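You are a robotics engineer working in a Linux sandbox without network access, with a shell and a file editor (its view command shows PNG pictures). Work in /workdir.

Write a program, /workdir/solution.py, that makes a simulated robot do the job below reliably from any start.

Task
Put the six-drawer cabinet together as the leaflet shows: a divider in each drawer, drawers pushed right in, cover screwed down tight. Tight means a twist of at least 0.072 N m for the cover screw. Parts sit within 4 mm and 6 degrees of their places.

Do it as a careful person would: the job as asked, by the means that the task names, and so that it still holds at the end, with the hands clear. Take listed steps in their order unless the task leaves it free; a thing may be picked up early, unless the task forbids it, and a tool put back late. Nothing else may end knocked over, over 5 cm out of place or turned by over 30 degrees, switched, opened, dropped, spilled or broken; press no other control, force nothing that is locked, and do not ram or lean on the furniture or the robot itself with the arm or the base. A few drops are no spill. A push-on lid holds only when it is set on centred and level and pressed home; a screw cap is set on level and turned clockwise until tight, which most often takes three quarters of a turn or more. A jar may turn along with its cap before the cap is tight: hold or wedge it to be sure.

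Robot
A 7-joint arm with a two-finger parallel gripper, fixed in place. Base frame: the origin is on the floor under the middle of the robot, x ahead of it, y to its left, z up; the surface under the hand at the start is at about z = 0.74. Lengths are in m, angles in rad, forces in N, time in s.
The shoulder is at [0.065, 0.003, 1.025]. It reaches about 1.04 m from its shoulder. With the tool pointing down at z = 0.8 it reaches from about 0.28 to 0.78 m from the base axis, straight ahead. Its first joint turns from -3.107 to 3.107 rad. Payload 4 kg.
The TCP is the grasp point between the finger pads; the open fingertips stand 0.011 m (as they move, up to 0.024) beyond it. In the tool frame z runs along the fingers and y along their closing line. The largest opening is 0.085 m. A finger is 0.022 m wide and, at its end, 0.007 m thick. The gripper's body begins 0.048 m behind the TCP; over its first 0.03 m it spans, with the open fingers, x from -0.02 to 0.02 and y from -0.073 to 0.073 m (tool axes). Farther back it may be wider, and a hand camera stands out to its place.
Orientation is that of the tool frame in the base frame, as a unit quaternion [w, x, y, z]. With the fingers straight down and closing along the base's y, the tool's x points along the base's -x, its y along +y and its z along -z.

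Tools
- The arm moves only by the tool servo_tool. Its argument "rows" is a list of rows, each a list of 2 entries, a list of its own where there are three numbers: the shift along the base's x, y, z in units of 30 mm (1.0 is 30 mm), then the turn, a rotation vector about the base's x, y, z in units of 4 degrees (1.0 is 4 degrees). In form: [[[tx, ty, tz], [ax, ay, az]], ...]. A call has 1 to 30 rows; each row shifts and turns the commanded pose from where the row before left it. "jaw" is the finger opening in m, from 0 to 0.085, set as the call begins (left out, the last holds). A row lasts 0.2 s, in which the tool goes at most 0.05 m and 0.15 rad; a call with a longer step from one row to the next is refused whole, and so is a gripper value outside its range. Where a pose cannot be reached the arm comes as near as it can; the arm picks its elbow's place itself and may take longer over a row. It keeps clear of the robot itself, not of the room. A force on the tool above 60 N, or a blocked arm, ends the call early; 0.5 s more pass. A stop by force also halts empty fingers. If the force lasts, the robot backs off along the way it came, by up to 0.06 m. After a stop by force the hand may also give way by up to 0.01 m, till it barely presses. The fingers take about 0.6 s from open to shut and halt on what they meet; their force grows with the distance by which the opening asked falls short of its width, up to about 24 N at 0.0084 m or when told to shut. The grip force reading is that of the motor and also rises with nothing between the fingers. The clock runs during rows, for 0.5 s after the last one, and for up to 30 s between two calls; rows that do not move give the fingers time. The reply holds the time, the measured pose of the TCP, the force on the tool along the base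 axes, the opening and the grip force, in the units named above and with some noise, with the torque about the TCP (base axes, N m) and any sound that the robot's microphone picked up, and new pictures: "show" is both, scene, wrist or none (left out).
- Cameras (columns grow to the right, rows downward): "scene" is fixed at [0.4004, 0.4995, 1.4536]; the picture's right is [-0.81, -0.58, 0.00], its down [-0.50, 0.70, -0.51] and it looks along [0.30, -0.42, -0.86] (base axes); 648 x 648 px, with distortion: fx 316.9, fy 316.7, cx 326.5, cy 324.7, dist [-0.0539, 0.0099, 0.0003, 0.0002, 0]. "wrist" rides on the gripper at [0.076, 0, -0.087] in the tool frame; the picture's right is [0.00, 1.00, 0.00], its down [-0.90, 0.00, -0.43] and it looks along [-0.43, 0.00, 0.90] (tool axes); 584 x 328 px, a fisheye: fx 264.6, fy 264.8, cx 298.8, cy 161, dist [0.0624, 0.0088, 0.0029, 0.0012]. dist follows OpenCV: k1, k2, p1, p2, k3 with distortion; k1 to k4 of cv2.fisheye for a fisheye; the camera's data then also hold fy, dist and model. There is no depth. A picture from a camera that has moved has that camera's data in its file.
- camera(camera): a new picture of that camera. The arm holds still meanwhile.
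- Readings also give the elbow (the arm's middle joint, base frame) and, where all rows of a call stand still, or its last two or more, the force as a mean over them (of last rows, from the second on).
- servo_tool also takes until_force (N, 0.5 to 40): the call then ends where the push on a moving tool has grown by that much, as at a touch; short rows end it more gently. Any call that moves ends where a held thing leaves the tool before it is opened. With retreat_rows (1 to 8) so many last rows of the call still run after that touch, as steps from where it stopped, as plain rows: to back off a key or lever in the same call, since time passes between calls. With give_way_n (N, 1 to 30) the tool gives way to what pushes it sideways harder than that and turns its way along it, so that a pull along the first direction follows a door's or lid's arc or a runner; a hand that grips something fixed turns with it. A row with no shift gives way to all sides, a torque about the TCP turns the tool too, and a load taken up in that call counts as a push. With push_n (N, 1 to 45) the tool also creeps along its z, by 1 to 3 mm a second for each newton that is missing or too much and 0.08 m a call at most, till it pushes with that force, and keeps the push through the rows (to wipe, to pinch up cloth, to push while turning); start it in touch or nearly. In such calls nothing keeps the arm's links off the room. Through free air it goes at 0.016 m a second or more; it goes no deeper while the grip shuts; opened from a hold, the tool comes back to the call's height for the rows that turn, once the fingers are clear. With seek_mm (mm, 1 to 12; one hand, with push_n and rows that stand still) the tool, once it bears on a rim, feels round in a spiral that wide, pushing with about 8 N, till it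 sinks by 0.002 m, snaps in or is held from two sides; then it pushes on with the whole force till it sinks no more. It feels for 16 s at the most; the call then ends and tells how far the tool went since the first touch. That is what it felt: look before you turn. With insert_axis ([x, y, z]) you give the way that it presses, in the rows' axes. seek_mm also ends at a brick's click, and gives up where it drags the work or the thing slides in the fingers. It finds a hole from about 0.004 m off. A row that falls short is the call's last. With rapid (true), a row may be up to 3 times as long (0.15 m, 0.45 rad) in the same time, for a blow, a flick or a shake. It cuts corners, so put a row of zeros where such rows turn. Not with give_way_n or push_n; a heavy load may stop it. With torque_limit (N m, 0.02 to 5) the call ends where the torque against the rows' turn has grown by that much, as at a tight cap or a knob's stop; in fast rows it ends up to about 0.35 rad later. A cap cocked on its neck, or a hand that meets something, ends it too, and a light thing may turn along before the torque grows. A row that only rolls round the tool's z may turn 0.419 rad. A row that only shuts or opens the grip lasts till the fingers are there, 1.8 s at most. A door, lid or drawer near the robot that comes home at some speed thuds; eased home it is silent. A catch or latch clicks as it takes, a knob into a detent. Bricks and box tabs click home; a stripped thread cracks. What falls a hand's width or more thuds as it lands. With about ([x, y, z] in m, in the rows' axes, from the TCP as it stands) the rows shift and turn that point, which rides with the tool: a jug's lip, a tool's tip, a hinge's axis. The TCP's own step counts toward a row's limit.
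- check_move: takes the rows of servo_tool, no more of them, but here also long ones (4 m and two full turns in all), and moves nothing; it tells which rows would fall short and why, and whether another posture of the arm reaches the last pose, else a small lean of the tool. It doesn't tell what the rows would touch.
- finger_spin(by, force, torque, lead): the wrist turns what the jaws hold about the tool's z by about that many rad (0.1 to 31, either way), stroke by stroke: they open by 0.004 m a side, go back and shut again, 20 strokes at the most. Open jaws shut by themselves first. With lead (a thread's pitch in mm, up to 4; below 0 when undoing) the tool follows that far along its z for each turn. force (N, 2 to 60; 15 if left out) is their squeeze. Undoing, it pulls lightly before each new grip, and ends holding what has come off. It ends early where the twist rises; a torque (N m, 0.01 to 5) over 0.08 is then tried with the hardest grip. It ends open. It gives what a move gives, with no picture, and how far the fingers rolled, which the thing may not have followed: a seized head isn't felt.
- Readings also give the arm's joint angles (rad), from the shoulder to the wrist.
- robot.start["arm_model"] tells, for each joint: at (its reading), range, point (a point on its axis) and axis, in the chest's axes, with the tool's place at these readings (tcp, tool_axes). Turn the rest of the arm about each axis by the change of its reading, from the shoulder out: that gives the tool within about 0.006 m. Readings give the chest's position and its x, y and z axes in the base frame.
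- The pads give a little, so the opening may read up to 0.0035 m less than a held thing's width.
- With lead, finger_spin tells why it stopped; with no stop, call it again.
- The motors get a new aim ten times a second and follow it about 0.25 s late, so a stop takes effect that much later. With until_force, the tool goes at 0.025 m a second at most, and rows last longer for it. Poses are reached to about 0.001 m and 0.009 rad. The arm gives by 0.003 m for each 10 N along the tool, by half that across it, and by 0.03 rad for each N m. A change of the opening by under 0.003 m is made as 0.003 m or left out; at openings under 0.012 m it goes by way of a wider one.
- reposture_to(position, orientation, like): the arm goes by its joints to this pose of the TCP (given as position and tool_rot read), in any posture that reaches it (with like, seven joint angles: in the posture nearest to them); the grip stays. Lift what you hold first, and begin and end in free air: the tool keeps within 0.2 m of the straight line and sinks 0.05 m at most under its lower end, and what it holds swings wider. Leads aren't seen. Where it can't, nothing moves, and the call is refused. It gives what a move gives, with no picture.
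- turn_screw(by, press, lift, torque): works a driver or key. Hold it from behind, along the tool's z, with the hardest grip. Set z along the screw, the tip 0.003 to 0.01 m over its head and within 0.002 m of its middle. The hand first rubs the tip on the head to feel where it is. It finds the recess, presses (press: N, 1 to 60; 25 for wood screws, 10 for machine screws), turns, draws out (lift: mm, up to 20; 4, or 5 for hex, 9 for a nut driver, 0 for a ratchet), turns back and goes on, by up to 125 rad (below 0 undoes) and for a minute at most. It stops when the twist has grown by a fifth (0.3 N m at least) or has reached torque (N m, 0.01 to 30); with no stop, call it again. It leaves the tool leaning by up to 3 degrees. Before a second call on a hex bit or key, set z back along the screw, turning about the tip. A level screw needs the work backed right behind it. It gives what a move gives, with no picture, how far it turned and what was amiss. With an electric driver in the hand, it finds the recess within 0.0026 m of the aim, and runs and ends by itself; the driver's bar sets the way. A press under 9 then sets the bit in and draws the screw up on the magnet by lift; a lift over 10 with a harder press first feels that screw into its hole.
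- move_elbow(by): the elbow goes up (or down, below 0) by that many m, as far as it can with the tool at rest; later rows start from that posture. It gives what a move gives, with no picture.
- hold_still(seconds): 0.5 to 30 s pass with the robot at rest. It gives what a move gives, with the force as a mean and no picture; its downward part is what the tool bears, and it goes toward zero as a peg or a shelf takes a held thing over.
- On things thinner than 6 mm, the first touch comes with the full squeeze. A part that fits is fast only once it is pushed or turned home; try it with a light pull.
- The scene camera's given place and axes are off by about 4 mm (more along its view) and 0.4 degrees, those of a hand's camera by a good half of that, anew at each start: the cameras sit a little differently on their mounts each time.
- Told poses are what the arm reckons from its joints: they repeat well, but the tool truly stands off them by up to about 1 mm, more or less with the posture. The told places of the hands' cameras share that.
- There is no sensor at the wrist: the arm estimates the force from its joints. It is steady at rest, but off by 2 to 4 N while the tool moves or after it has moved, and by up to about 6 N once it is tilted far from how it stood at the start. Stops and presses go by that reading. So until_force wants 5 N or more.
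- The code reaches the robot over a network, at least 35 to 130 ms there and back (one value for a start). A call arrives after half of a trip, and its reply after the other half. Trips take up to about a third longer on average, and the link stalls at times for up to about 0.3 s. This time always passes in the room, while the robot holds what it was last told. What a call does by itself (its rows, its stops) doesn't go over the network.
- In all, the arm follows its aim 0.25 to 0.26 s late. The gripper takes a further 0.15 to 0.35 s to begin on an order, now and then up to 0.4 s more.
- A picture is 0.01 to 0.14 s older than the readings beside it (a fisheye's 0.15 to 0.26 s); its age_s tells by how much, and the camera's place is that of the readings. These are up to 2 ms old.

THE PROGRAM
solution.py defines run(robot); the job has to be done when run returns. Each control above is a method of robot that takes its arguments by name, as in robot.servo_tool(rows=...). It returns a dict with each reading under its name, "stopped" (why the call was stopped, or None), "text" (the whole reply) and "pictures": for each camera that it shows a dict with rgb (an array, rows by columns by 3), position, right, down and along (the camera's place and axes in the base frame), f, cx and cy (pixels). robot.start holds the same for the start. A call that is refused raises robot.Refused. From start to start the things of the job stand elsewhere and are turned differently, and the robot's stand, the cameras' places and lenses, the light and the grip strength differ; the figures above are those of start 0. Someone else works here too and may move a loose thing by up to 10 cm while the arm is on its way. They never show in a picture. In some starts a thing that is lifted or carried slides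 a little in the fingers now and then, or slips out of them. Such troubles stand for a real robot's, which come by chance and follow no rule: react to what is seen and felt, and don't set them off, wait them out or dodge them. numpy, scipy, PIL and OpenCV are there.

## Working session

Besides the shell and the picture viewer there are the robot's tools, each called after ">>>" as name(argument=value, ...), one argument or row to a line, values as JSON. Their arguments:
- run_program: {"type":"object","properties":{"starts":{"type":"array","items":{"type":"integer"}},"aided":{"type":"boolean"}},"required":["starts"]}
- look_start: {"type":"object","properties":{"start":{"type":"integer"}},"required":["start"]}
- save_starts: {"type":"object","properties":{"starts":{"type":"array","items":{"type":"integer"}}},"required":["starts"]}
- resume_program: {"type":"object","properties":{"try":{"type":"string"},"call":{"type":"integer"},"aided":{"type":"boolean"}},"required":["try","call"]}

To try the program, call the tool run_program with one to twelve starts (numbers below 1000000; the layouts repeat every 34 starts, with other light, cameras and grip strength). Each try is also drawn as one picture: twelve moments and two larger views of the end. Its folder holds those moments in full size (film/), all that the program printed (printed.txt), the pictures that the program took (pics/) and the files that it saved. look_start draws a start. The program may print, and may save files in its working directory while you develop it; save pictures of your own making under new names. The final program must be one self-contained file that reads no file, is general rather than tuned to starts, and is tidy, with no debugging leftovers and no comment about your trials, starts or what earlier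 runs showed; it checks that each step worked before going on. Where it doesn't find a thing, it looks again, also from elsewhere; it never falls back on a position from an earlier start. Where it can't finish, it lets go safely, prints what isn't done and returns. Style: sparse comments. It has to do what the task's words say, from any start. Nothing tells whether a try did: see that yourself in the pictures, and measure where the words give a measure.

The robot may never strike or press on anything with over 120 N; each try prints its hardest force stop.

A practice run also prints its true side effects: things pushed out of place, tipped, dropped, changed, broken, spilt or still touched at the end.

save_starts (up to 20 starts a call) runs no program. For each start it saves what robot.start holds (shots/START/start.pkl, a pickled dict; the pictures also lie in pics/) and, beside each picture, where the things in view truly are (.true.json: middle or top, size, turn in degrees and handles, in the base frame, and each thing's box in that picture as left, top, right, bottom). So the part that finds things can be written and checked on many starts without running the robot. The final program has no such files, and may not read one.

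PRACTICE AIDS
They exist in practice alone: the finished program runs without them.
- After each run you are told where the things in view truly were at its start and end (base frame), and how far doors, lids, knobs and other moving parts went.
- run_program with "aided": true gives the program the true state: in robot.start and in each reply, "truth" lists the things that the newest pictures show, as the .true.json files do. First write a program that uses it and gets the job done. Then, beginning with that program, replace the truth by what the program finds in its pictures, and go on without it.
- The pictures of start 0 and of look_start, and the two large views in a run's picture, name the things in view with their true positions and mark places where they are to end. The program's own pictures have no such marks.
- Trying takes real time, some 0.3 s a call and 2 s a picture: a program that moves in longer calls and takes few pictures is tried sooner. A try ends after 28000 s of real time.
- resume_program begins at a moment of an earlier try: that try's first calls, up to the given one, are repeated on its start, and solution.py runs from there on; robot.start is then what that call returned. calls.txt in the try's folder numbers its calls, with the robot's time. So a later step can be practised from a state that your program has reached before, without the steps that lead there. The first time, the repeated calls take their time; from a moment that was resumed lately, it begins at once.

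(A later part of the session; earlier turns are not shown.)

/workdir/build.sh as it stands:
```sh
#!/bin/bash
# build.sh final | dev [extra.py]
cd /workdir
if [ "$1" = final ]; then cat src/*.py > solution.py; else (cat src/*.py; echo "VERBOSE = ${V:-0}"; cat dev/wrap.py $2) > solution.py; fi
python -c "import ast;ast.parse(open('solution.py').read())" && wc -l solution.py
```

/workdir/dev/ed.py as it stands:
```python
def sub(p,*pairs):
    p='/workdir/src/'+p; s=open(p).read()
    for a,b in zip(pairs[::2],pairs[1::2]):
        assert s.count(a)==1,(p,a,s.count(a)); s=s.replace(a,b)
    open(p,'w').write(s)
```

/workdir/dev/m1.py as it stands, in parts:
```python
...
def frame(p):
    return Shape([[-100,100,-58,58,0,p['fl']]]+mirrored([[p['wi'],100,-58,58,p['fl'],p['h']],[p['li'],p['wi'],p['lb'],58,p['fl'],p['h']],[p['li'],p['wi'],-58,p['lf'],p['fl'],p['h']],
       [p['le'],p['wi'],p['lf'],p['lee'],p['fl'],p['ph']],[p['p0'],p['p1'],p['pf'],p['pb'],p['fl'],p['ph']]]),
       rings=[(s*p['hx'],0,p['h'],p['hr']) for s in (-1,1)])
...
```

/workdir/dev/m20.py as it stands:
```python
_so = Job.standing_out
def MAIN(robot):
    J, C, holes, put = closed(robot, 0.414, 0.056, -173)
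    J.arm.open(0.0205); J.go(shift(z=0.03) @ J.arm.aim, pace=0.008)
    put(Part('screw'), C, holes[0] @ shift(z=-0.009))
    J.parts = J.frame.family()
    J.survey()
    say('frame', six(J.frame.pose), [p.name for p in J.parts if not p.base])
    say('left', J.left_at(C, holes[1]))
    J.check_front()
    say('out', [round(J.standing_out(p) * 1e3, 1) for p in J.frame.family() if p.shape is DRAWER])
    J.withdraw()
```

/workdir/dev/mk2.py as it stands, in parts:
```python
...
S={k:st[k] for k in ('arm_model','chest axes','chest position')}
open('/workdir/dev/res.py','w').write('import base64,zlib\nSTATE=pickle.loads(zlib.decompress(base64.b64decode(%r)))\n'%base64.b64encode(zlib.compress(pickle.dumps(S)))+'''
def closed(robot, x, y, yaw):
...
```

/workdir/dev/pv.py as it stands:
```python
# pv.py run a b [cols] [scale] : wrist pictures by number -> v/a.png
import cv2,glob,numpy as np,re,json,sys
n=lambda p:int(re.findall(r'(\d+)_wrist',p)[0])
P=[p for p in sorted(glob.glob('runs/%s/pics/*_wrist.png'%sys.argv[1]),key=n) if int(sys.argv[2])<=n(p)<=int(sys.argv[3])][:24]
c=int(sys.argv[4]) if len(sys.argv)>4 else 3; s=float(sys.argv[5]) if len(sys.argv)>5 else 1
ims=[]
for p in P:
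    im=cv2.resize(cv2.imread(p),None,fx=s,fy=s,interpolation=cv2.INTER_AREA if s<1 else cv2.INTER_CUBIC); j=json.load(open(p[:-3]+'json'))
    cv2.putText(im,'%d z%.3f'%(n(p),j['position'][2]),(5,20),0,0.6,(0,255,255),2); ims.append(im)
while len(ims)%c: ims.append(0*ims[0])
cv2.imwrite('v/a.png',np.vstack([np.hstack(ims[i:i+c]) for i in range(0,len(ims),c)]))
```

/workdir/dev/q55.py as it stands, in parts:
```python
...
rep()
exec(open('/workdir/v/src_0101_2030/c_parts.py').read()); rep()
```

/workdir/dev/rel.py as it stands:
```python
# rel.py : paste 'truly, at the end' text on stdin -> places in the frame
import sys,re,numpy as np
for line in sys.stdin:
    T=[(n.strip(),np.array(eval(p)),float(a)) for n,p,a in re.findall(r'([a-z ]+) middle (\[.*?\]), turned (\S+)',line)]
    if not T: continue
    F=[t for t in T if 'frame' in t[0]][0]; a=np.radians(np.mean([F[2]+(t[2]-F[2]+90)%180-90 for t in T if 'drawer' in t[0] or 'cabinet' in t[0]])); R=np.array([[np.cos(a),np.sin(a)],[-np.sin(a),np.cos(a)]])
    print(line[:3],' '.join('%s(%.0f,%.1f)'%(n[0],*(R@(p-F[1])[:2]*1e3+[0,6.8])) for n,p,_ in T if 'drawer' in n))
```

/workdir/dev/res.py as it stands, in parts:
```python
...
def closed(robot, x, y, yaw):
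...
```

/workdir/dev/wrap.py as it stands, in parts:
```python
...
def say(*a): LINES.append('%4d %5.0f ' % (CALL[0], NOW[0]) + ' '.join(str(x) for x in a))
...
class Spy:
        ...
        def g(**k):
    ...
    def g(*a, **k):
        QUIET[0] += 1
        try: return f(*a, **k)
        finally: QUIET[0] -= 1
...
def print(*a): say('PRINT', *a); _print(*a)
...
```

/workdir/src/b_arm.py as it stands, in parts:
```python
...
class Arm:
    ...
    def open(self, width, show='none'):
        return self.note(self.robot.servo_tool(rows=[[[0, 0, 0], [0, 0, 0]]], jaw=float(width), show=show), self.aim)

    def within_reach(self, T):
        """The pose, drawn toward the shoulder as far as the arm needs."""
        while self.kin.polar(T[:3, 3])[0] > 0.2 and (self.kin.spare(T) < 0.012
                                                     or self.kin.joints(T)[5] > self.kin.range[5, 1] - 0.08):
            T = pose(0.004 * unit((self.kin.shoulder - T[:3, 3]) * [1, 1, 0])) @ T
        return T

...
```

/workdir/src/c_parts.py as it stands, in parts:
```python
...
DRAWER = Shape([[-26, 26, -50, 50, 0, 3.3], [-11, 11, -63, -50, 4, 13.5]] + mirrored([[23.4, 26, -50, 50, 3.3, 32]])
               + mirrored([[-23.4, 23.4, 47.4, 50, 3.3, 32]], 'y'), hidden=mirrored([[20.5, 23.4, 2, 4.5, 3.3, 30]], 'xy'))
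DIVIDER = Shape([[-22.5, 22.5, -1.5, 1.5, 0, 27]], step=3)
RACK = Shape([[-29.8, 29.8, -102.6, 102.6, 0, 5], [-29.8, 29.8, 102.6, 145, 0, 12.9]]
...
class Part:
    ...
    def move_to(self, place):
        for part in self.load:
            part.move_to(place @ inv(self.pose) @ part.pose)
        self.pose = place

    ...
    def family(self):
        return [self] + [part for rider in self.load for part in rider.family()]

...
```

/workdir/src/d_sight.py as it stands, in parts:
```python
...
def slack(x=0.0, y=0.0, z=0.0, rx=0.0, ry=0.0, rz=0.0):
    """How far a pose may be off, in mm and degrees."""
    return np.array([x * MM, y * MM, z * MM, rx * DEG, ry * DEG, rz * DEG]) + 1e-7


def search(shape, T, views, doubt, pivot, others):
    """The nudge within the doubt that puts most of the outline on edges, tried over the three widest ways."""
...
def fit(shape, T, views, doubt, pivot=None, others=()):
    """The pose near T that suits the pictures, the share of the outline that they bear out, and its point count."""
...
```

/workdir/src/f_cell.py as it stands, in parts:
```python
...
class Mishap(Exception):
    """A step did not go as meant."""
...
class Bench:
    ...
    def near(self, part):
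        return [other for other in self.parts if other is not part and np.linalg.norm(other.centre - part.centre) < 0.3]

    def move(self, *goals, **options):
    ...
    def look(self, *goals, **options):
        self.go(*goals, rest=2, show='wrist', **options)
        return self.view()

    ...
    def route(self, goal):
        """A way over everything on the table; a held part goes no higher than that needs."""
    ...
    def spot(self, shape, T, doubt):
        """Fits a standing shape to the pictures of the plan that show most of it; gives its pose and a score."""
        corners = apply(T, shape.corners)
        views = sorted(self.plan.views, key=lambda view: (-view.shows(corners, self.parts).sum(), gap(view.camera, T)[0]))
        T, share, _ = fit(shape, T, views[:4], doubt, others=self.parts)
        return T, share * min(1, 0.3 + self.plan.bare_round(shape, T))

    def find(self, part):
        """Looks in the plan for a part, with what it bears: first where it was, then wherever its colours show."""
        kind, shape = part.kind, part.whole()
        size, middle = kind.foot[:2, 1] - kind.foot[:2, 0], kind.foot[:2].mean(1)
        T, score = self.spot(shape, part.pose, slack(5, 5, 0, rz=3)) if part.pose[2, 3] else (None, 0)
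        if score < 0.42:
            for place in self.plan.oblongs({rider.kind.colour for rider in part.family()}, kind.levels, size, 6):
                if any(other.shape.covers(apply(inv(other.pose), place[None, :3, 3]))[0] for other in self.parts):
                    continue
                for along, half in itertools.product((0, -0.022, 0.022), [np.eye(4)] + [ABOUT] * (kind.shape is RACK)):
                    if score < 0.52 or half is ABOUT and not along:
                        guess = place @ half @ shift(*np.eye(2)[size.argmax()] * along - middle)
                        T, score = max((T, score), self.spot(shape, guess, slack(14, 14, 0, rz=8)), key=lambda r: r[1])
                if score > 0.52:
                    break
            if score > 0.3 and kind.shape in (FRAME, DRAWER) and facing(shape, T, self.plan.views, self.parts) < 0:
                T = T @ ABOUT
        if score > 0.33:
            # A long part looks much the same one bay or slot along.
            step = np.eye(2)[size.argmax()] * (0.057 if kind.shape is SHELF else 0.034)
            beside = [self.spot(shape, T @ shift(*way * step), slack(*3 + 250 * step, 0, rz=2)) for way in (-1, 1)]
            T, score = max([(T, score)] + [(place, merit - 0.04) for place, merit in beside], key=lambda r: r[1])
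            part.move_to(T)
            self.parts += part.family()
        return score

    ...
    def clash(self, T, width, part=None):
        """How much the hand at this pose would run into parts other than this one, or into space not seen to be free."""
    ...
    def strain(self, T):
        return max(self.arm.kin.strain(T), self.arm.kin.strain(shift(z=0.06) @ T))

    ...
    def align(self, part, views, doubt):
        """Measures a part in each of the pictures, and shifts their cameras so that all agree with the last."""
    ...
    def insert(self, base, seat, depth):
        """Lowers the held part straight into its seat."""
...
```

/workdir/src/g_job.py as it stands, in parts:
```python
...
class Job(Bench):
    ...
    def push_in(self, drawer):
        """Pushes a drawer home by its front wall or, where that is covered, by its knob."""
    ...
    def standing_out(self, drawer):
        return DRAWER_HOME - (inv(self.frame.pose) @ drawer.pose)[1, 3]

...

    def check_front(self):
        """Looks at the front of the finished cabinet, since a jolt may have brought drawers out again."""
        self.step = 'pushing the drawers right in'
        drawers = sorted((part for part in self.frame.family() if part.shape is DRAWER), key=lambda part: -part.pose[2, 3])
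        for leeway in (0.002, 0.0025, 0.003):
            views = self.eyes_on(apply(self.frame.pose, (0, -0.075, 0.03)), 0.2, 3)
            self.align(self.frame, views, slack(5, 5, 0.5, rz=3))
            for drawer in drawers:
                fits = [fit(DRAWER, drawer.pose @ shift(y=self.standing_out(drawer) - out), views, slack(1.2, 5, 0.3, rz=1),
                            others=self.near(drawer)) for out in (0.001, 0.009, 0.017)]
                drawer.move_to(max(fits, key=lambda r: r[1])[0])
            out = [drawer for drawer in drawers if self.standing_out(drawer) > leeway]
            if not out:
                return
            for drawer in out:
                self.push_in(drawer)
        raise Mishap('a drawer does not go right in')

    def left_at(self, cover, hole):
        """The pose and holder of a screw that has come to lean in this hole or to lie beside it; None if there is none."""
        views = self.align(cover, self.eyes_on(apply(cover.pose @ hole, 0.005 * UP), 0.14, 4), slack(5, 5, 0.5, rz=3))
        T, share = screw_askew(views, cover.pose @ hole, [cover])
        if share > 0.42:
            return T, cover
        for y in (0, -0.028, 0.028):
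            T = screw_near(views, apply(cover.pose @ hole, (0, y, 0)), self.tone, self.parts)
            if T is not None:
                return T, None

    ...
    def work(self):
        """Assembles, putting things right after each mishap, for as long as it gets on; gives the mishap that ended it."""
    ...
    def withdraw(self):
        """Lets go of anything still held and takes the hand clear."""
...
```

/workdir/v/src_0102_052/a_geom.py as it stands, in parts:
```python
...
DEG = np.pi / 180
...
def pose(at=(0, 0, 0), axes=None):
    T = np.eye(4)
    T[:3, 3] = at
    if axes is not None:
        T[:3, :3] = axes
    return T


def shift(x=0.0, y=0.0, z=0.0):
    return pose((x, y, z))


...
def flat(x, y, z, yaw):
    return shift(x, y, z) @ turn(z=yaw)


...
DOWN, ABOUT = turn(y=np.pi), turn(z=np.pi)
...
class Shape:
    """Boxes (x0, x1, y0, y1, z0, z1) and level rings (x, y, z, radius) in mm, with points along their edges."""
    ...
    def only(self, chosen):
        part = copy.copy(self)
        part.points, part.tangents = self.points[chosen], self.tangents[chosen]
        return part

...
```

```bash
cd /workdir; cat > /tmp/e3.py <<'EOF'
import sys; sys.path.insert(0,'/workdir/dev')
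from ed import sub
sub('f_cell.py',"""        if score < 0.42:
            for place in""","""        if 0 < score < 0.52:
            nudged, merit = self.spot(shape, part.pose, slack(18, 18, 0, rz=6))
            T, score = (nudged, merit) if merit > score + 0.04 else (T, score)
        if score < 0.42:
            for place in""")
EOF
python /tmp/e3.py; V=1 ./build.sh dev dev/res.py
```

```text
2431 solution.py
```

>>> resume_program(
  try="053_start66",
  call=391,
)

```text
start 66: the program ran to its end; ended at 1093 s after 52 calls; force stops 0; side effects: none; picture: runs/063_start66/film.png
truly, at the start (base frame, m): cabinet frame middle [0.413, 0.055, 0.786], turned -173.0 degrees; cabinet back panel middle [0.508, -0.255, 0.78], turned -89.0 degrees; cabinet shelf middle [0.601, -0.189, 0.758], turned -89.0 degrees; blue plastic drawer middle [0.424, 0.278, 0.756], turned -85.0 degrees; white divider middle [0.359, 0.174, 0.758], turned -85.0 degrees; blue plastic drawer middle [0.412, 0.46, 0.756], turned -107.0 degrees; white divider middle [0.393, 0.177, 0.758], turned -85.0 degrees; blue plastic drawer middle [0.587, 0.348, 0.756], turned -88.0 degrees; white divider middle [0.427, 0.18, 0.758], turned -85.0 degrees; yellow plastic drawer middle [0.437, 0.359, 0.756], turned -93.0 degrees; white divider middle [0.461, 0.183, 0.758], turned -85.0 degrees; yellow plastic drawer middle [0.56, 0.267, 0.756], turned -91.0 degrees; white divider middle [0.495, 0.186, 0.758], turned -85.0 degrees; yellow plastic drawer middle [0.643, 0.509, 0.756], turned -61.0 degrees; white divider middle [0.529, 0.189, 0.758], turned -85.0 degrees; cabinet cover middle [0.384, -0.157, 0.762], turned -78.0 degrees
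truly, at the end (base frame, m): cabinet frame middle [0.414, 0.056, 0.786], turned -173.0 degrees; cabinet shelf middle [0.414, 0.059, 0.808], turned 7.0 degrees; blue plastic drawer middle [0.357, 0.056, 0.772], turned -173.0 degrees; blue plastic drawer middle [0.414, 0.064, 0.772], turned -173.0 degrees; blue plastic drawer middle [0.47, 0.07, 0.772], turned -172.0 degrees; yellow plastic drawer middle [0.47, 0.069, 0.81], turned -172.0 degrees; yellow plastic drawer middle [0.413, 0.062, 0.81], turned -172.0 degrees; yellow plastic drawer middle [0.356, 0.057, 0.81], turned -172.0 degrees; cabinet cover middle [0.414, 0.056, 0.848], turned 7.0 degrees; cover screw middle [0.665, 0.096, 0.743], turned -140.0 degrees; slotted divider block middle [0.463, 0.183, 0.747], turned -85.0 degrees; leaflet middle [0.828, 0.053, 0.873], turned -80.0 degrees; slotted panel block middle [0.508, -0.255, 0.75], turned -89.0 degrees
```

```bash
cd /workdir; grep -v "mv err" runs/063_start66/log.txt | cut -c1-200 | tail -120 | awk '!/fit .* DRAWER/ || 1' | cut -c1-130
```

```text
  17   974 calibrate (-1.5 0.5 -3.4 | 0.1 0.2 0.0) 0.7398
  17   974    facing None 0.34
  17   974 found frame 0.63(413,56,-173) rack 0.70(441,183,-85) stand 0.61(506,-252,92)
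  17   974 frame (413.6 56.2 739.8 | 0.0 -0.0 -172.7) ['frame', 'rack', 'stand']
  17   974 left_at cover 
  22  1001    fit 40 whole90 (-0.1 -0.4 -1.2 | -0.0 0.0 -0.2) 0.94/294
  22  1001    fit 41 COVER (-0.0 0.0 -0.0 | -0.0 -0.0 -0.0) 0.94/292
  22  1001    fit 42 whole90 (-0.4 1.5 -0.0 | -0.0 -0.0 -0.0) 0.73/335
  22  1001    fit 43 COVER (0.0 -0.0 -0.0 | 0.0 0.0 0.0) 0.77/271
  22  1001    fit 44 whole90 (0.4 -1.8 0.3 | 0.0 0.0 -0.0) 0.90/131
  22  1001    fit 45 COVER (-0.0 0.0 0.0 | -0.0 -0.0 -0.0) 0.90/131
  22  1001    fit 46 whole90 (0.3 0.6 0.3 | 0.0 -0.0 0.3) 0.63/692
  22  1001    fit 47 COVER (0.1 0.7 -0.0 | -0.0 0.0 -0.3) 0.76/312
  22  1001 askew (-1.3 0.4 -1.7 | 9.5 48.9 -20.7) tilt 50 share 0.28
  22  1001    fit 49 SCREW (0.1 0.1 -0.0 | 0.0 -0.0 -1.0) 0.21/189
  22  1001    fit 50 SCREW (-0.8 -0.5 -0.0 | 0.0 -0.0 -0.0) 0.17/203
  22  1001    lying [0.3201, 0.0422] -91 0.21 0.64
  22  1001    fit 51 SCREW (-2.8 -5.5 0.0 | -0.0 0.0 -0.0) 0.20/186
  22  1001    fit 52 SCREW (-1.5 2.1 0.0 | -0.0 -0.0 0.0) 0.22/180
  22  1001    fit 53 SCREW (-1.6 -0.5 -0.0 | 0.0 -0.0 -0.8) 0.22/204
  22  1001    fit 54 SCREW (-0.6 -0.2 0.0 | -0.0 -0.0 -0.2) 0.18/198
  22  1001    lying [0.31, 0.0639] -91 0.22 0.57
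  22  1001    fit 55 SCREW (0.1 -1.3 0.0 | -0.0 -0.0 0.0) 0.24/197
  22  1001    fit 56 SCREW (-2.0 0.1 0.0 | 0.0 -0.0 -0.0) 0.20/192
  22  1001    fit 57 SCREW (0.0 0.3 0.0 | -0.0 -0.0 -1.3) 0.23/195
  22  1001    fit 58 SCREW (-0.4 0.0 0.0 | -0.0 -0.0 0.6) 0.23/204
  22  1001    lying [0.3248, 0.0086] -91 0.23 0.56
  22  1001    fit 59 SCREW (-2.4 -4.4 0.0 | -0.0 0.0 -0.0) 0.22/191
  22  1001    fit 60 SCREW (-3.1 -4.7 0.0 | -0.0 -0.0 -0.0) 0.19/189
  22  1001 left None
  22  1001 check_front
  26  1027    fit 68 whole90 (-0.2 0.4 -0.3 | -0.0 -0.0 -0.1) 0.83/217
  26  1027    fit 69 FRAME (-0.0 -0.0 0.0 | -0.0 -0.0 0.0) 0.97/11
  26  1027    fit 70 whole90 (-0.2 -0.8 -0.2 | -0.0 0.0 0.2) 0.60/565
  26  1027    fit 71 FRAME (0.5 0.3 0.0 | -0.0 0.0 0.0) 0.80/314
  26  1027    fit 72 whole90 (0.9 0.3 0.0 | -0.0 0.0 -0.4) 0.57/560
  26  1027    fit 73 FRAME (-0.3 0.7 0.0 | -0.0 0.0 0.8) 0.74/311
  26  1027    fit 74 DRAWER (0.5 0.0 -0.0 | 0.0 0.0 0.2) 0.69/145
  26  1027    fit 75 DRAWER (1.0 1.6 -0.1 | 0.0 0.0 0.1) 0.52/204
  26  1027    fit 76 DRAWER (-0.3 1.9 0.1 | -0.0 -0.0 -0.7) 0.34/307
  26  1027    fit 77 DRAWER (-0.3 -1.4 0.2 | -0.0 -0.0 -0.0) 0.62/163
  26  1027    fit 78 DRAWER (1.1 1.6 -0.2 | 0.0 0.0 0.2) 0.57/232
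  26  1027    fit 79 DRAWER (0.9 -0.9 -0.2 | 0.0 0.0 -0.2) 0.41/348
  26  1027    fit 80 DRAWER (-0.3 -4.5 0.2 | -0.0 -0.0 0.2) 0.62/180
  26  1027    fit 81 DRAWER (0.5 2.0 0.1 | -0.0 0.0 -0.2) 0.58/210
  26  1027    fit 82 DRAWER (-0.8 0.1 0.0 | -0.0 -0.0 0.1) 0.33/331
  26  1027    fit 83 DRAWER (-0.4 0.7 0.1 | -0.0 -0.0 -0.3) 0.61/133
  26  1027    fit 84 DRAWER (0.2 -2.8 -0.1 | 0.0 0.0 -0.0) 0.45/256
  26  1027    fit 85 DRAWER (0.2 5.2 -0.0 | 0.0 0.0 -0.0) 0.44/256
  26  1027    fit 86 DRAWER (-0.6 -0.3 0.1 | -0.0 -0.0 -0.5) 0.69/141
  26  1027    fit 87 DRAWER (-0.2 -2.9 -0.1 | 0.0 0.0 -0.4) 0.46/253
  26  1027    fit 88 DRAWER (-0.2 5.1 -0.1 | 0.0 0.0 -0.4) 0.45/256
  26  1027    fit 89 DRAWER (-0.4 -3.0 -0.0 | 0.0 0.0 -0.1) 0.62/157
  26  1027    fit 90 DRAWER (-0.4 5.0 -0.0 | 0.0 0.0 -0.1) 0.62/157
  26  1027    fit 91 DRAWER (-0.9 2.6 0.0 | -0.0 -0.0 -0.6) 0.29/282
  26  1027 push_in yellow drawer
  33  1041 push_in yellow drawer
  40  1054 push_in blue drawer
  51  1087    fit 123 whole90 (-0.7 1.4 -0.3 | -0.0 -0.0 -0.6) 0.85/219
  51  1087    fit 124 FRAME (0.0 -0.0 -0.0 | -0.0 0.0 0.0) 0.94/9
  51  1087    fit 125 whole90 (-0.7 -0.8 -0.0 | -0.0 0.0 0.2) 0.66/548
  51  1087    fit 126 FRAME (0.1 0.1 0.0 | -0.0 0.0 0.0) 0.73/339
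  51  1087    fit 127 whole90 (1.3 -0.6 0.7 | 0.0 -0.0 -0.1) 0.66/579
  51  1087    fit 128 FRAME (-0.0 -0.0 0.0 | -0.0 0.0 0.2) 0.81/320
  51  1087    fit 129 DRAWER (0.1 -0.0 0.0 | -0.0 0.0 -0.2) 0.66/143
  51  1087    fit 130 DRAWER (0.6 1.4 -0.0 | -0.0 0.0 -0.3) 0.48/207
  51  1087    fit 131 DRAWER (-0.5 5.6 -0.0 | 0.0 -0.0 0.1) 0.34/279
  51  1087    fit 132 DRAWER (0.5 1.2 0.1 | -0.0 0.0 0.4) 0.66/133
  51  1087    fit 133 DRAWER (0.6 1.6 -0.2 | 0.0 0.0 -0.0) 0.47/232
  51  1087    fit 134 DRAWER (0.5 2.3 -0.1 | 0.0 0.0 -0.3) 0.38/326
  51  1087    fit 135 DRAWER (0.4 1.4 0.1 | -0.0 0.0 0.2) 0.68/110
  51  1087    fit 136 DRAWER (0.9 1.9 -0.0 | 0.0 0.0 -0.6) 0.49/200
  51  1087    fit 137 DRAWER (0.2 0.5 -0.1 | 0.0 0.0 0.2) 0.28/327
  51  1087    fit 138 DRAWER (0.1 0.6 0.1 | -0.0 0.0 -0.2) 0.68/141
  51  1087    fit 139 DRAWER (0.4 -2.9 -0.2 | 0.0 0.0 0.3) 0.44/259
  51  1087    fit 140 DRAWER (0.5 5.0 -0.2 | 0.0 0.0 0.2) 0.44/259
  51  1087    fit 141 DRAWER (0.0 -0.4 -0.1 | 0.0 -0.0 0.1) 0.73/150
  51  1087    fit 142 DRAWER (0.0 1.6 0.1 | -0.0 -0.0 0.5) 0.49/229
  51  1087    fit 143 DRAWER (0.5 4.0 -0.1 | 0.0 -0.0 0.2) 0.37/288
  51  1087    fit 144 DRAWER (0.2 1.5 0.0 | -0.0 0.0 0.4) 0.70/113
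  51  1087    fit 145 DRAWER (-0.6 1.3 0.1 | -0.0 0.0 -0.3) 0.40/220
  51  1087    fit 146 DRAWER (1.2 5.5 0.0 | 0.0 -0.0 0.3) 0.37/266
  51  1087 out [np.float64(-0.4), np.float64(-0.2), np.float64(1.0), np.float64(-0.5), np.float64(1.4), np.float64(0.4)]
  52  1093 cpu 18 MB 282
```

```bash
cd /workdir; echo "66 cabinet frame middle [0.414, 0.056, 0.786], turned -173.0 degrees; cabinet shelf middle [0.414, 0.059, 0.808], turned 7.0 degrees; blue plastic drawer middle [0.357, 0.056, 0.772], turned -173.0 degrees; blue plastic drawer middle [0.414, 0.064, 0.772], turned -173.0 degrees; blue plastic drawer middle [0.469, 0.074, 0.772], turned -172.0 degrees; yellow plastic drawer middle [0.469, 0.075, 0.81], turned -172.0 degrees; yellow plastic drawer middle [0.413, 0.067, 0.81], turned -172.0 degrees; yellow plastic drawer middle [0.356, 0.057, 0.81], turned -172.0 degrees
66 cabinet frame middle [0.414, 0.056, 0.786], turned -173.0 degrees; cabinet shelf middle [0.414, 0.059, 0.808], turned 7.0 degrees; blue plastic drawer middle [0.357, 0.056, 0.772], turned -173.0 degrees; blue plastic drawer middle [0.414, 0.064, 0.772], turned -173.0 degrees; blue plastic drawer middle [0.47, 0.07, 0.772], turned -172.0 degrees; yellow plastic drawer middle [0.47, 0.069, 0.81], turned -172.0 degrees; yellow plastic drawer middle [0.413, 0.062, 0.81], turned -172.0 degrees; yellow plastic drawer middle [0.356, 0.057, 0.81], turned -172.0 degrees" | python dev/rel.py; ls runs/063_start66/pics | grep wrist.png | tr '\n' ' '; python dev/pv.py 063_start66 414 999 3 1
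```

```text
66  b(57,-0.6) b(-1,-1.1) b(-57,-3.9) y(-57,-4.9) y(-0,-4.2) y(57,-1.8)
66  b(57,-0.6) b(-1,-1.1) b(-57,0.2) y(-57,1.2) y(0,0.7) y(57,-1.8)
446_wrist.png 447_wrist.png 448_wrist.png 449_wrist.png 450_wrist.png 451_wrist.png 452_wrist.png 453_wrist.png 454_wrist.png 455_wrist.png 456_wrist.png 457_wrist.png 458_wrist.png 459_wrist.png 462_wrist.png 463_wrist.png 464_wrist.png 465_wrist.png 467_wrist.png 468_wrist.png 469_wrist.png 477_wrist.png 484_wrist.png 491_wrist.png 493_wrist.png 494_wrist.png 496_wrist.png 
```

View /workdir/v/a.png

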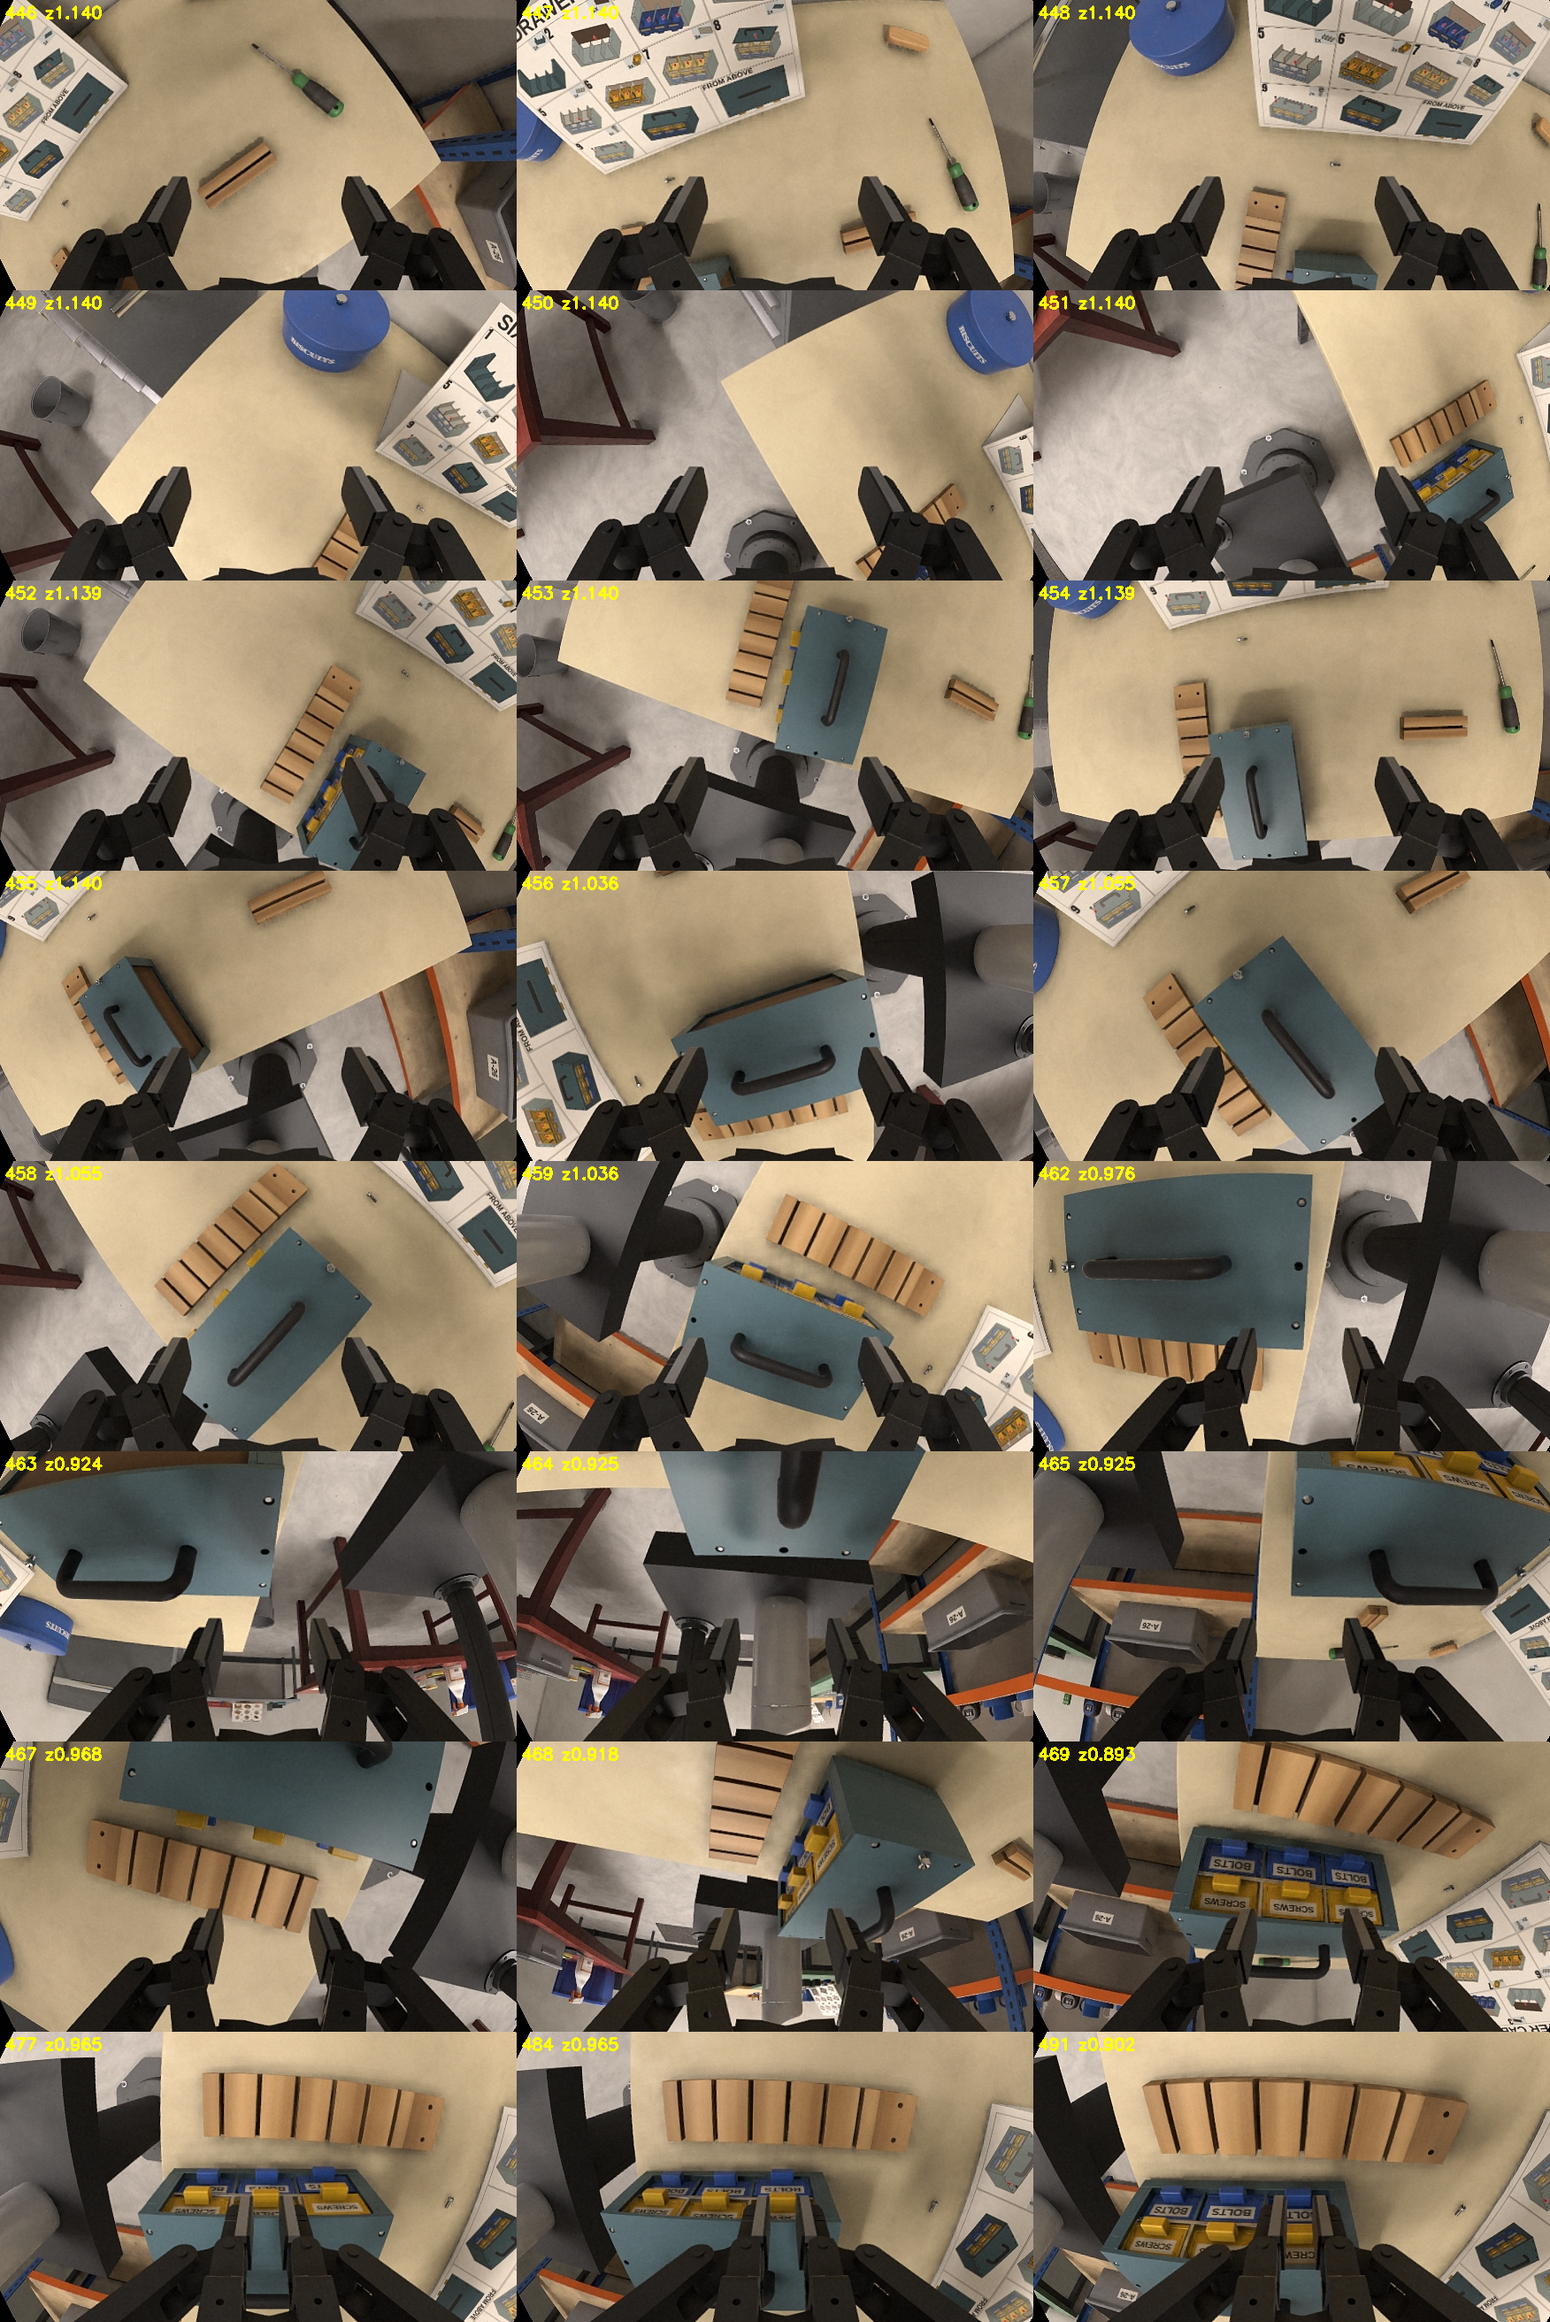

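```bash
cd /workdir; cat > /tmp/e4.py <<'EOF'
import sys; sys.path.insert(0,'/workdir/dev')
from ed import sub
sub('c_parts.py',"DIVIDER = Shape(","KNOB = DRAWER.only(DRAWER.points[:, 1] < -0.055)\nDIVIDER = Shape(")
s=open('/workdir/src/g_job.py').read()
a=s.index("    def check_front(self):"); b=s.index("    def left_at(")
s=s[:a]+'''    def front_views(self):
        goals = [self.arm.within_reach(self.frame.pose @ flat(0, -0.07, 0.165, yaw * DEG) @ DOWN)
                 for yaw in (90, 60, 120, 75, 105, 45, 135)]
        goals = sorted(goals, key=lambda T: max(0.8, self.arm.kin.strain(T)) + self.clash(T, 0.085))[:3]
        views = [self.look(*self.route(T), jaw=0.085) for T in sorted(goals, key=self.arm.kin.winding)]
        return self.align(self.frame, views, slack(5, 5, 0.5, rz=3))

    def check_front(self):
        """Looks at the knobs of the finished cabinet, since a jolt may have brought drawers out again."""
        self.step = 'pushing the drawers right in'
        drawers = sorted((part for part in self.frame.family() if part.shape is DRAWER), key=lambda part: -part.pose[2, 3])
        for leeway in (0.002, 0.0025, 0.003, 0.003):
            views = self.front_views()
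            for drawer in drawers:
                fits = [fit(KNOB, drawer.pose @ shift(y=self.standing_out(drawer) - out), views, slack(1.5, 2.5, 0.2),
                            others=self.near(drawer)) for out in np.arange(0, 0.04, 0.003)]
                drawer.move_to(max(fits, key=lambda r: r[1] * r[2] / (r[2] + 10))[0])
            out = [drawer for drawer in drawers if self.standing_out(drawer) > leeway]
            if not out:
                return
            for drawer in out:
                self.push_in(drawer)
        raise Mishap('a drawer does not go right in')

'''+s[b:]
open('/workdir/src/g_job.py','w').write(s)
EOF
python /tmp/e4.py; sed -i "/left_at(C/d" dev/m20.py; python dev/mk2.py 66 dev/m20.py; V=1 ./build.sh dev dev/res.py
```

```text
2437 solution.py
```

>>> resume_program(
  try="053_start66",
  call=391,
)

```text
start 66: the program ran to its end; ended at 1046 s after 45 calls; force stops 0; side effects: none; picture: runs/064_start66/film.png
truly, at the start (base frame, m): cabinet frame middle [0.413, 0.055, 0.786], turned -173.0 degrees; cabinet back panel middle [0.508, -0.255, 0.78], turned -89.0 degrees; cabinet shelf middle [0.601, -0.189, 0.758], turned -89.0 degrees; blue plastic drawer middle [0.424, 0.278, 0.756], turned -85.0 degrees; white divider middle [0.359, 0.174, 0.758], turned -85.0 degrees; blue plastic drawer middle [0.412, 0.46, 0.756], turned -107.0 degrees; white divider middle [0.393, 0.177, 0.758], turned -85.0 degrees; blue plastic drawer middle [0.587, 0.348, 0.756], turned -88.0 degrees; white divider middle [0.427, 0.18, 0.758], turned -85.0 degrees; yellow plastic drawer middle [0.437, 0.359, 0.756], turned -93.0 degrees; white divider middle [0.461, 0.183, 0.758], turned -85.0 degrees; yellow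 plastic drawer middle [0.56, 0.267, 0.756], turned -91.0 degrees; white divider middle [0.495, 0.186, 0.758], turned -85.0 degrees; yellow plastic drawer middle [0.643, 0.509, 0.756], turned -61.0 degrees; white divider middle [0.529, 0.189, 0.758], turned -85.0 degrees; cabinet cover middle [0.384, -0.157, 0.762], turned -78.0 degrees
truly, at the end (base frame, m): cabinet frame middle [0.414, 0.056, 0.786], turned -173.0 degrees; cabinet shelf middle [0.414, 0.059, 0.808], turned 7.0 degrees; blue plastic drawer middle [0.357, 0.056, 0.772], turned -173.0 degrees; blue plastic drawer middle [0.414, 0.064, 0.772], turned -173.0 degrees; blue plastic drawer middle [0.47, 0.069, 0.772], turned -173.0 degrees; yellow plastic drawer middle [0.47, 0.069, 0.81], turned -173.0 degrees; yellow plastic drawer middle [0.413, 0.062, 0.81], turned -172.0 degrees; yellow plastic drawer middle [0.356, 0.057, 0.81], turned -172.0 degrees; cabinet cover middle [0.414, 0.056, 0.848], turned 7.0 degrees; cover screw middle [0.507, 0.068, 0.832], turned -22.0 degrees; slotted divider block middle [0.463, 0.183, 0.747], turned -85.0 degrees; leaflet middle [0.828, 0.053, 0.873], turned -80.0 degrees; slotted panel block middle [0.508, -0.255, 0.75], turned -89.0 degrees
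```

```bash
cd /workdir; cat > dev/kn.py <<'EOF'
# kn.py run : knob fits (depth, share, count) of a dev log, best two distinct per drawer
import sys,re
L=[l for l in open('/workdir/runs/%s/log.txt'%sys.argv[1])]
G=[]
for l in L:
    m=re.search(r'fit \d+ KNOB \((\S+) (\S+) .*\) (\S+)/(\d+)',l)
    if m:
        G.append((3*len(G)-float(m[2]),float(m[3]),int(m[4]),float(m[1])))
        if len(G)==14:
            G.sort(key=lambda r:-r[1]*r[2]/(r[2]+10)); b=G[0]; o=next(g for g in G if abs(g[0]-b[0])>1.5)
            print('   knob out %.1f (%.2f/%d) x%.1f; next %.1f (%.2f/%d)'%(*b,*o[:3])); G=[]
    elif len(sys.argv)>2 or re.search('push_in|check_front|slide|MISHAP|END|out \[',l): print(l[:150].rstrip())
EOF
python dev/kn.py 064_start66 all | tail -60; ls runs/064_start66/pics | grep wrist.png | tr '\n' ' '
```

```text
  14   961    mv err (0.4 0.7 0.3 | -0.0 -0.1 0.0) z197.3 F [-3.0, -0.2, -0.5] w85.1 q-0.0 -2.1
  15   965    mv err (-0.2 -0.1 0.1 | -0.1 0.2 -0.0) z204.5 F [-2.5, -0.6, -0.3] w85.1 q-0.2 -1.5
  16   969    mv err (-0.1 -0.2 -0.0 | -0.1 0.1 -0.0) z204.4 F [-2.8, 0.8, -1.1] w85.1 q-0.2 1.4
  17   973    mv err (0.0 -0.3 0.4 | -0.0 0.0 -0.0) z197.4 F [-1.7, 0.6, -0.6] w85.1 q-0.4 1.9
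  17   973 calibrate (-1.4 0.6 -3.4 | 0.1 0.2 0.0) 0.7397
  17   973    facing None 0.36
  17   973 found frame 0.63(413,56,-173) rack 0.69(441,183,-85) stand 0.59(506,-253,92)
  17   973 frame (413.6 56.2 739.7 | 0.0 -0.0 -172.7) ['frame', 'rack', 'stand']
  17   973 check_front
  18   980    mv err (-0.1 -0.9 -0.2 | 0.1 0.1 0.1) z164.5 F [-2.0, 1.4, -0.1] w85.1 q-0.2 0.7
  19   983    mv err (-0.4 -0.9 -0.3 | 0.0 -0.2 0.2) z164.4 F [-1.0, 0.6, -1.2] w85.1 q-0.3 1.2
  20   986    mv err (0.1 -0.7 -0.5 | 0.0 0.0 -0.1) z164.2 F [-1.1, -0.9, 0.0] w85.1 q-0.4 1.7
  20   986    fit 37 whole90 (-0.4 -0.5 -0.5 | 0.0 -0.0 -0.1) 0.71/503
  20   986    fit 38 FRAME (0.1 0.1 0.0 | -0.0 0.0 0.2) 0.90/252
  20   986    fit 39 whole90 (0.4 -0.0 -0.4 | 0.0 -0.0 -0.3) 0.69/523
  20   986    fit 40 FRAME (0.1 0.2 0.0 | 0.0 -0.0 0.3) 0.88/284
  20   986    fit 41 whole90 (0.0 0.2 -0.4 | -0.0 -0.0 -0.2) 0.68/502
  20   986    fit 42 FRAME (-0.0 0.1 0.0 | 0.0 -0.0 0.2) 0.91/253
   knob out 5.5 (0.79/79) x0.2; next 8.8 (0.54/79)
   knob out 4.4 (0.81/75) x0.8; next 1.2 (0.55/75)
   knob out 1.5 (0.84/79) x0.6; next 4.8 (0.54/79)
   knob out 4.1 (0.66/78) x0.4; next 7.0 (0.50/77)
   knob out 1.5 (0.63/71) x-0.7; next 4.7 (0.50/73)
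   knob out 0.7 (0.68/78) x-0.2; next 7.7 (0.45/77)
  20   986 push_in yellow drawer
  21   992    mv err (0.7 -0.2 -0.4 | 0.2 0.0 -0.1) z138.2 F [-1.5, 0.1, -0.2] w15.4 q-0.3 1.2
  22   995    mv err (0.4 0.1 -0.4 | 0.2 0.0 -0.2) z83.2 F [-1.1, -0.4, 1.3] w15.4 q-0.3 1.1
  24   998    mv err (-0.3 0.7 -0.5 | 0.2 -0.1 -0.1) z83.1 F [-1.9, 3.2, -2.2] w0.0 q-0.3 1.1
  25   999    mv err (-0.2 0.1 -0.5 | 0.2 0.0 -0.2) z83.1 F [-3.4, -0.5, 0.2] w0.0 q-0.3 1.1
  27  1002    mv err (-0.2 -0.3 -0.5 | 0.1 0.0 -0.2) z138.1 F [-2.2, 1.0, -2.2] w14.7 q-0.3 1.2
  27  1002 push_in yellow drawer
  28  1004    mv err (-0.1 -0.3 -0.4 | -0.1 0.1 -0.1) z138.2 F [-2.1, 0.0, 0.5] w14.7 q-0.3 1.1
  29  1008    mv err (-0.0 -0.4 -0.5 | 0.0 0.0 -0.1) z83.1 F [-2.7, 0.9, 0.7] w14.7 q-0.3 1.1
  31  1011    mv err (0.3 0.9 -0.5 | 0.2 -0.1 -0.1) z83.1 F [-2.0, 3.9, -0.5] w0.0 q-0.3 1.1
  32  1012    mv err (-0.0 -0.1 -0.4 | 0.0 0.0 -0.1) z83.2 F [-2.0, 0.5, 0.6] w0.0 q-0.3 1.1
  34  1015    mv err (-0.3 -0.1 -0.4 | 0.0 0.0 -0.1) z138.2 F [-1.2, 0.4, 0.2] w14.7 q-0.3 1.1
  34  1015 push_in blue drawer
  35  1018    mv err (-0.1 0.2 -0.6 | -0.1 0.2 0.1) z95.4 F [-2.5, 1.0, 1.6] w14.7 q-0.2 0.8
  36  1021    mv err (-0.1 0.0 -0.4 | -0.0 0.1 0.2) z42.3 F [-2.4, 0.5, 0.7] w14.7 q-0.2 0.7
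  38  1024    mv err (0.7 1.4 0.0 | 0.2 0.1 0.3) z42.7 F [-0.9, 4.2, 0.3] w0.0 q-0.2 0.8
  39  1025    mv err (0.1 -0.8 0.5 | -0.0 0.1 0.2) z43.2 F [-3.0, 0.7, -0.6] w0.0 q-0.2 0.7
  41  1028    mv err (0.6 -0.6 -0.2 | -0.0 0.1 0.1) z95.9 F [-2.8, -0.3, -0.8] w14.7 q-0.3 0.8
  42  1031    mv err (0.5 -0.5 -0.3 | -0.3 -0.0 0.1) z163.1 F [-2.0, 0.1, -0.2] w85.1 q-0.2 0.7
  43  1034    mv err (0.2 -0.1 -0.4 | 0.0 -0.2 0.1) z163.0 F [-1.1, 0.9, 0.7] w85.1 q-0.3 1.2
  44  1037    mv err (0.1 -0.6 -0.3 | 0.2 -0.2 -0.1) z163.1 F [-2.8, -0.8, -0.3] w85.1 q-0.4 1.7
  44  1037    fit 157 whole90 (0.2 0.1 0.1 | -0.0 -0.0 -0.2) 0.76/508
  44  1037    fit 158 FRAME (0.1 -0.0 0.0 | 0.0 -0.0 0.2) 0.91/251
  44  1037    fit 159 whole90 (0.1 -0.2 0.2 | 0.0 -0.0 -0.2) 0.76/516
  44  1037    fit 160 FRAME (0.1 -0.1 0.0 | 0.0 -0.0 0.2) 0.88/283
  44  1037    fit 161 whole90 (0.2 0.0 -0.0 | -0.0 -0.0 -0.2) 0.76/503
  44  1037    fit 162 FRAME (0.0 0.0 0.0 | -0.0 -0.0 0.2) 0.93/248
   knob out -0.8 (0.77/79) x-0.1; next 3.0 (0.53/79)
   knob out -0.2 (0.81/75) x-0.2; next 3.1 (0.52/75)
   knob out 1.4 (0.82/79) x0.5; next 4.8 (0.57/79)
   knob out -0.8 (0.68/78) x-0.5; next 6.3 (0.38/78)
   knob out 1.4 (0.64/74) x-0.2; next 4.6 (0.54/73)
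   knob out 0.8 (0.65/78) x-0.0; next 3.8 (0.52/78)
  44  1037 out [np.float64(-0.8), np.float64(-0.2), np.float64(1.4), np.float64(-0.8), np.float64(1.4), np.float64(0.8)]
  45  1046    mv err (-0.1 -0.7 -0.4 | 0.1 0.1 0.1) z329.5 F [-1.7, 0.1, -0.8] w50.6 q-0.0 0.0
  45  1046 cpu 15 MB 282
446_wrist.png 447_wrist.png 448_wrist.png 449_wrist.png 450_wrist.png 451_wrist.png 452_wrist.png 453_wrist.png 454_wrist.png 455_wrist.png 456_wrist.png 457_wrist.png 458_wrist.png 459_wrist.png 461_wrist.png 462_wrist.png 463_wrist.png 470_wrist.png 477_wrist.png 485_wrist.png 486_wrist.png 487_wrist.png 488_wrist.png /workdir/dev/kn.py:12: SyntaxWarning: invalid escape sequence '\['
  elif len(sys.argv)>2 or re.search('push_in|check_front|slide|MISHAP|END|out \[',l): print(l[:150].rstrip())
```

```bash
cd /workdir; sed -i 's/re.search(.push_in/re.search(r'"'"'push_in/' dev/kn.py; cat > dev/m21.py <<'EOF'
def MAIN(robot):
    J, C, holes, put = closed(robot, 0.459, 0.103, 164)
    J.arm.open(0.0205); J.move(shift(z=0.03) @ J.arm.aim, pace=0.008)
    J.tight = [put(Part('screw'), C, holes[0] @ shift(z=-0.009))]
    J.parts = J.frame.family(); J.offered = True
    say('trouble', J.work())
    J.withdraw()
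EOF
python dev/mk2.py 64 dev/m21.py; V=0 ./build.sh dev dev/res.py
```

```text
2433 solution.py
```

>>> resume_program(
  try="053_start64",
  call=638,
)

```text
start 64: the program ran to its end; ended at 2241 s after 146 calls; force stops 1, the hardest at 60 N; side effects: none; picture: runs/065_start64/film.png
truly, at the start (base frame, m): cabinet frame middle [0.459, 0.104, 0.786], turned 165.0 degrees; cabinet back panel middle [0.555, -0.083, 0.78], turned -97.0 degrees; cabinet shelf middle [0.69, 0.074, 0.758], turned 171.0 degrees; blue plastic drawer middle [0.455, 0.344, 0.756], turned -89.0 degrees; white divider middle [0.398, 0.232, 0.758], turned -86.0 degrees; blue plastic drawer middle [0.479, 0.604, 0.756], turned -116.0 degrees; white divider middle [0.432, 0.235, 0.758], turned -86.0 degrees; blue plastic drawer middle [0.643, 0.45, 0.756], turned -94.0 degrees; white divider middle [0.466, 0.237, 0.758], turned -86.0 degrees; yellow plastic drawer middle [0.43, 0.424, 0.756], turned -95.0 degrees; white divider middle [0.5, 0.24, 0.758], turned -86.0 degrees; yellow plastic drawer middle [0.682, 0.366, 0.756], turned -82.0 degrees; white divider middle [0.534, 0.242, 0.758], turned -86.0 degrees; yellow plastic drawer middle [0.707, 0.552, 0.756], turned -128.0 degrees; white divider middle [0.568, 0.245, 0.758], turned -86.0 degrees; cabinet cover middle [0.432, -0.149, 0.762], turned -86.0 degrees
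truly, at the end (base frame, m): cabinet frame middle [0.459, 0.103, 0.786], turned 165.0 degrees; cabinet shelf middle [0.46, 0.105, 0.808], turned 164.0 degrees; blue plastic drawer middle [0.516, 0.094, 0.772], turned 164.0 degrees; blue plastic drawer middle [0.461, 0.109, 0.772], turned 164.0 degrees; blue plastic drawer middle [0.406, 0.124, 0.772], turned 164.0 degrees; yellow plastic drawer middle [0.461, 0.109, 0.81], turned 164.0 degrees; yellow plastic drawer middle [0.515, 0.094, 0.81], turned 165.0 degrees; yellow plastic drawer middle [0.407, 0.124, 0.81], turned 165.0 degrees; cabinet cover middle [0.459, 0.102, 0.848], turned -15.0 degrees; cover screw middle [0.549, 0.078, 0.827], turned -113.0 degrees; slotted panel block middle [0.554, -0.083, 0.75], turned -97.0 degrees; green screwdriver middle [0.632, -0.213, 0.755], turned -4.0 degrees; slotted divider block middle [0.503, 0.24, 0.747], turned -86.0 degrees
```

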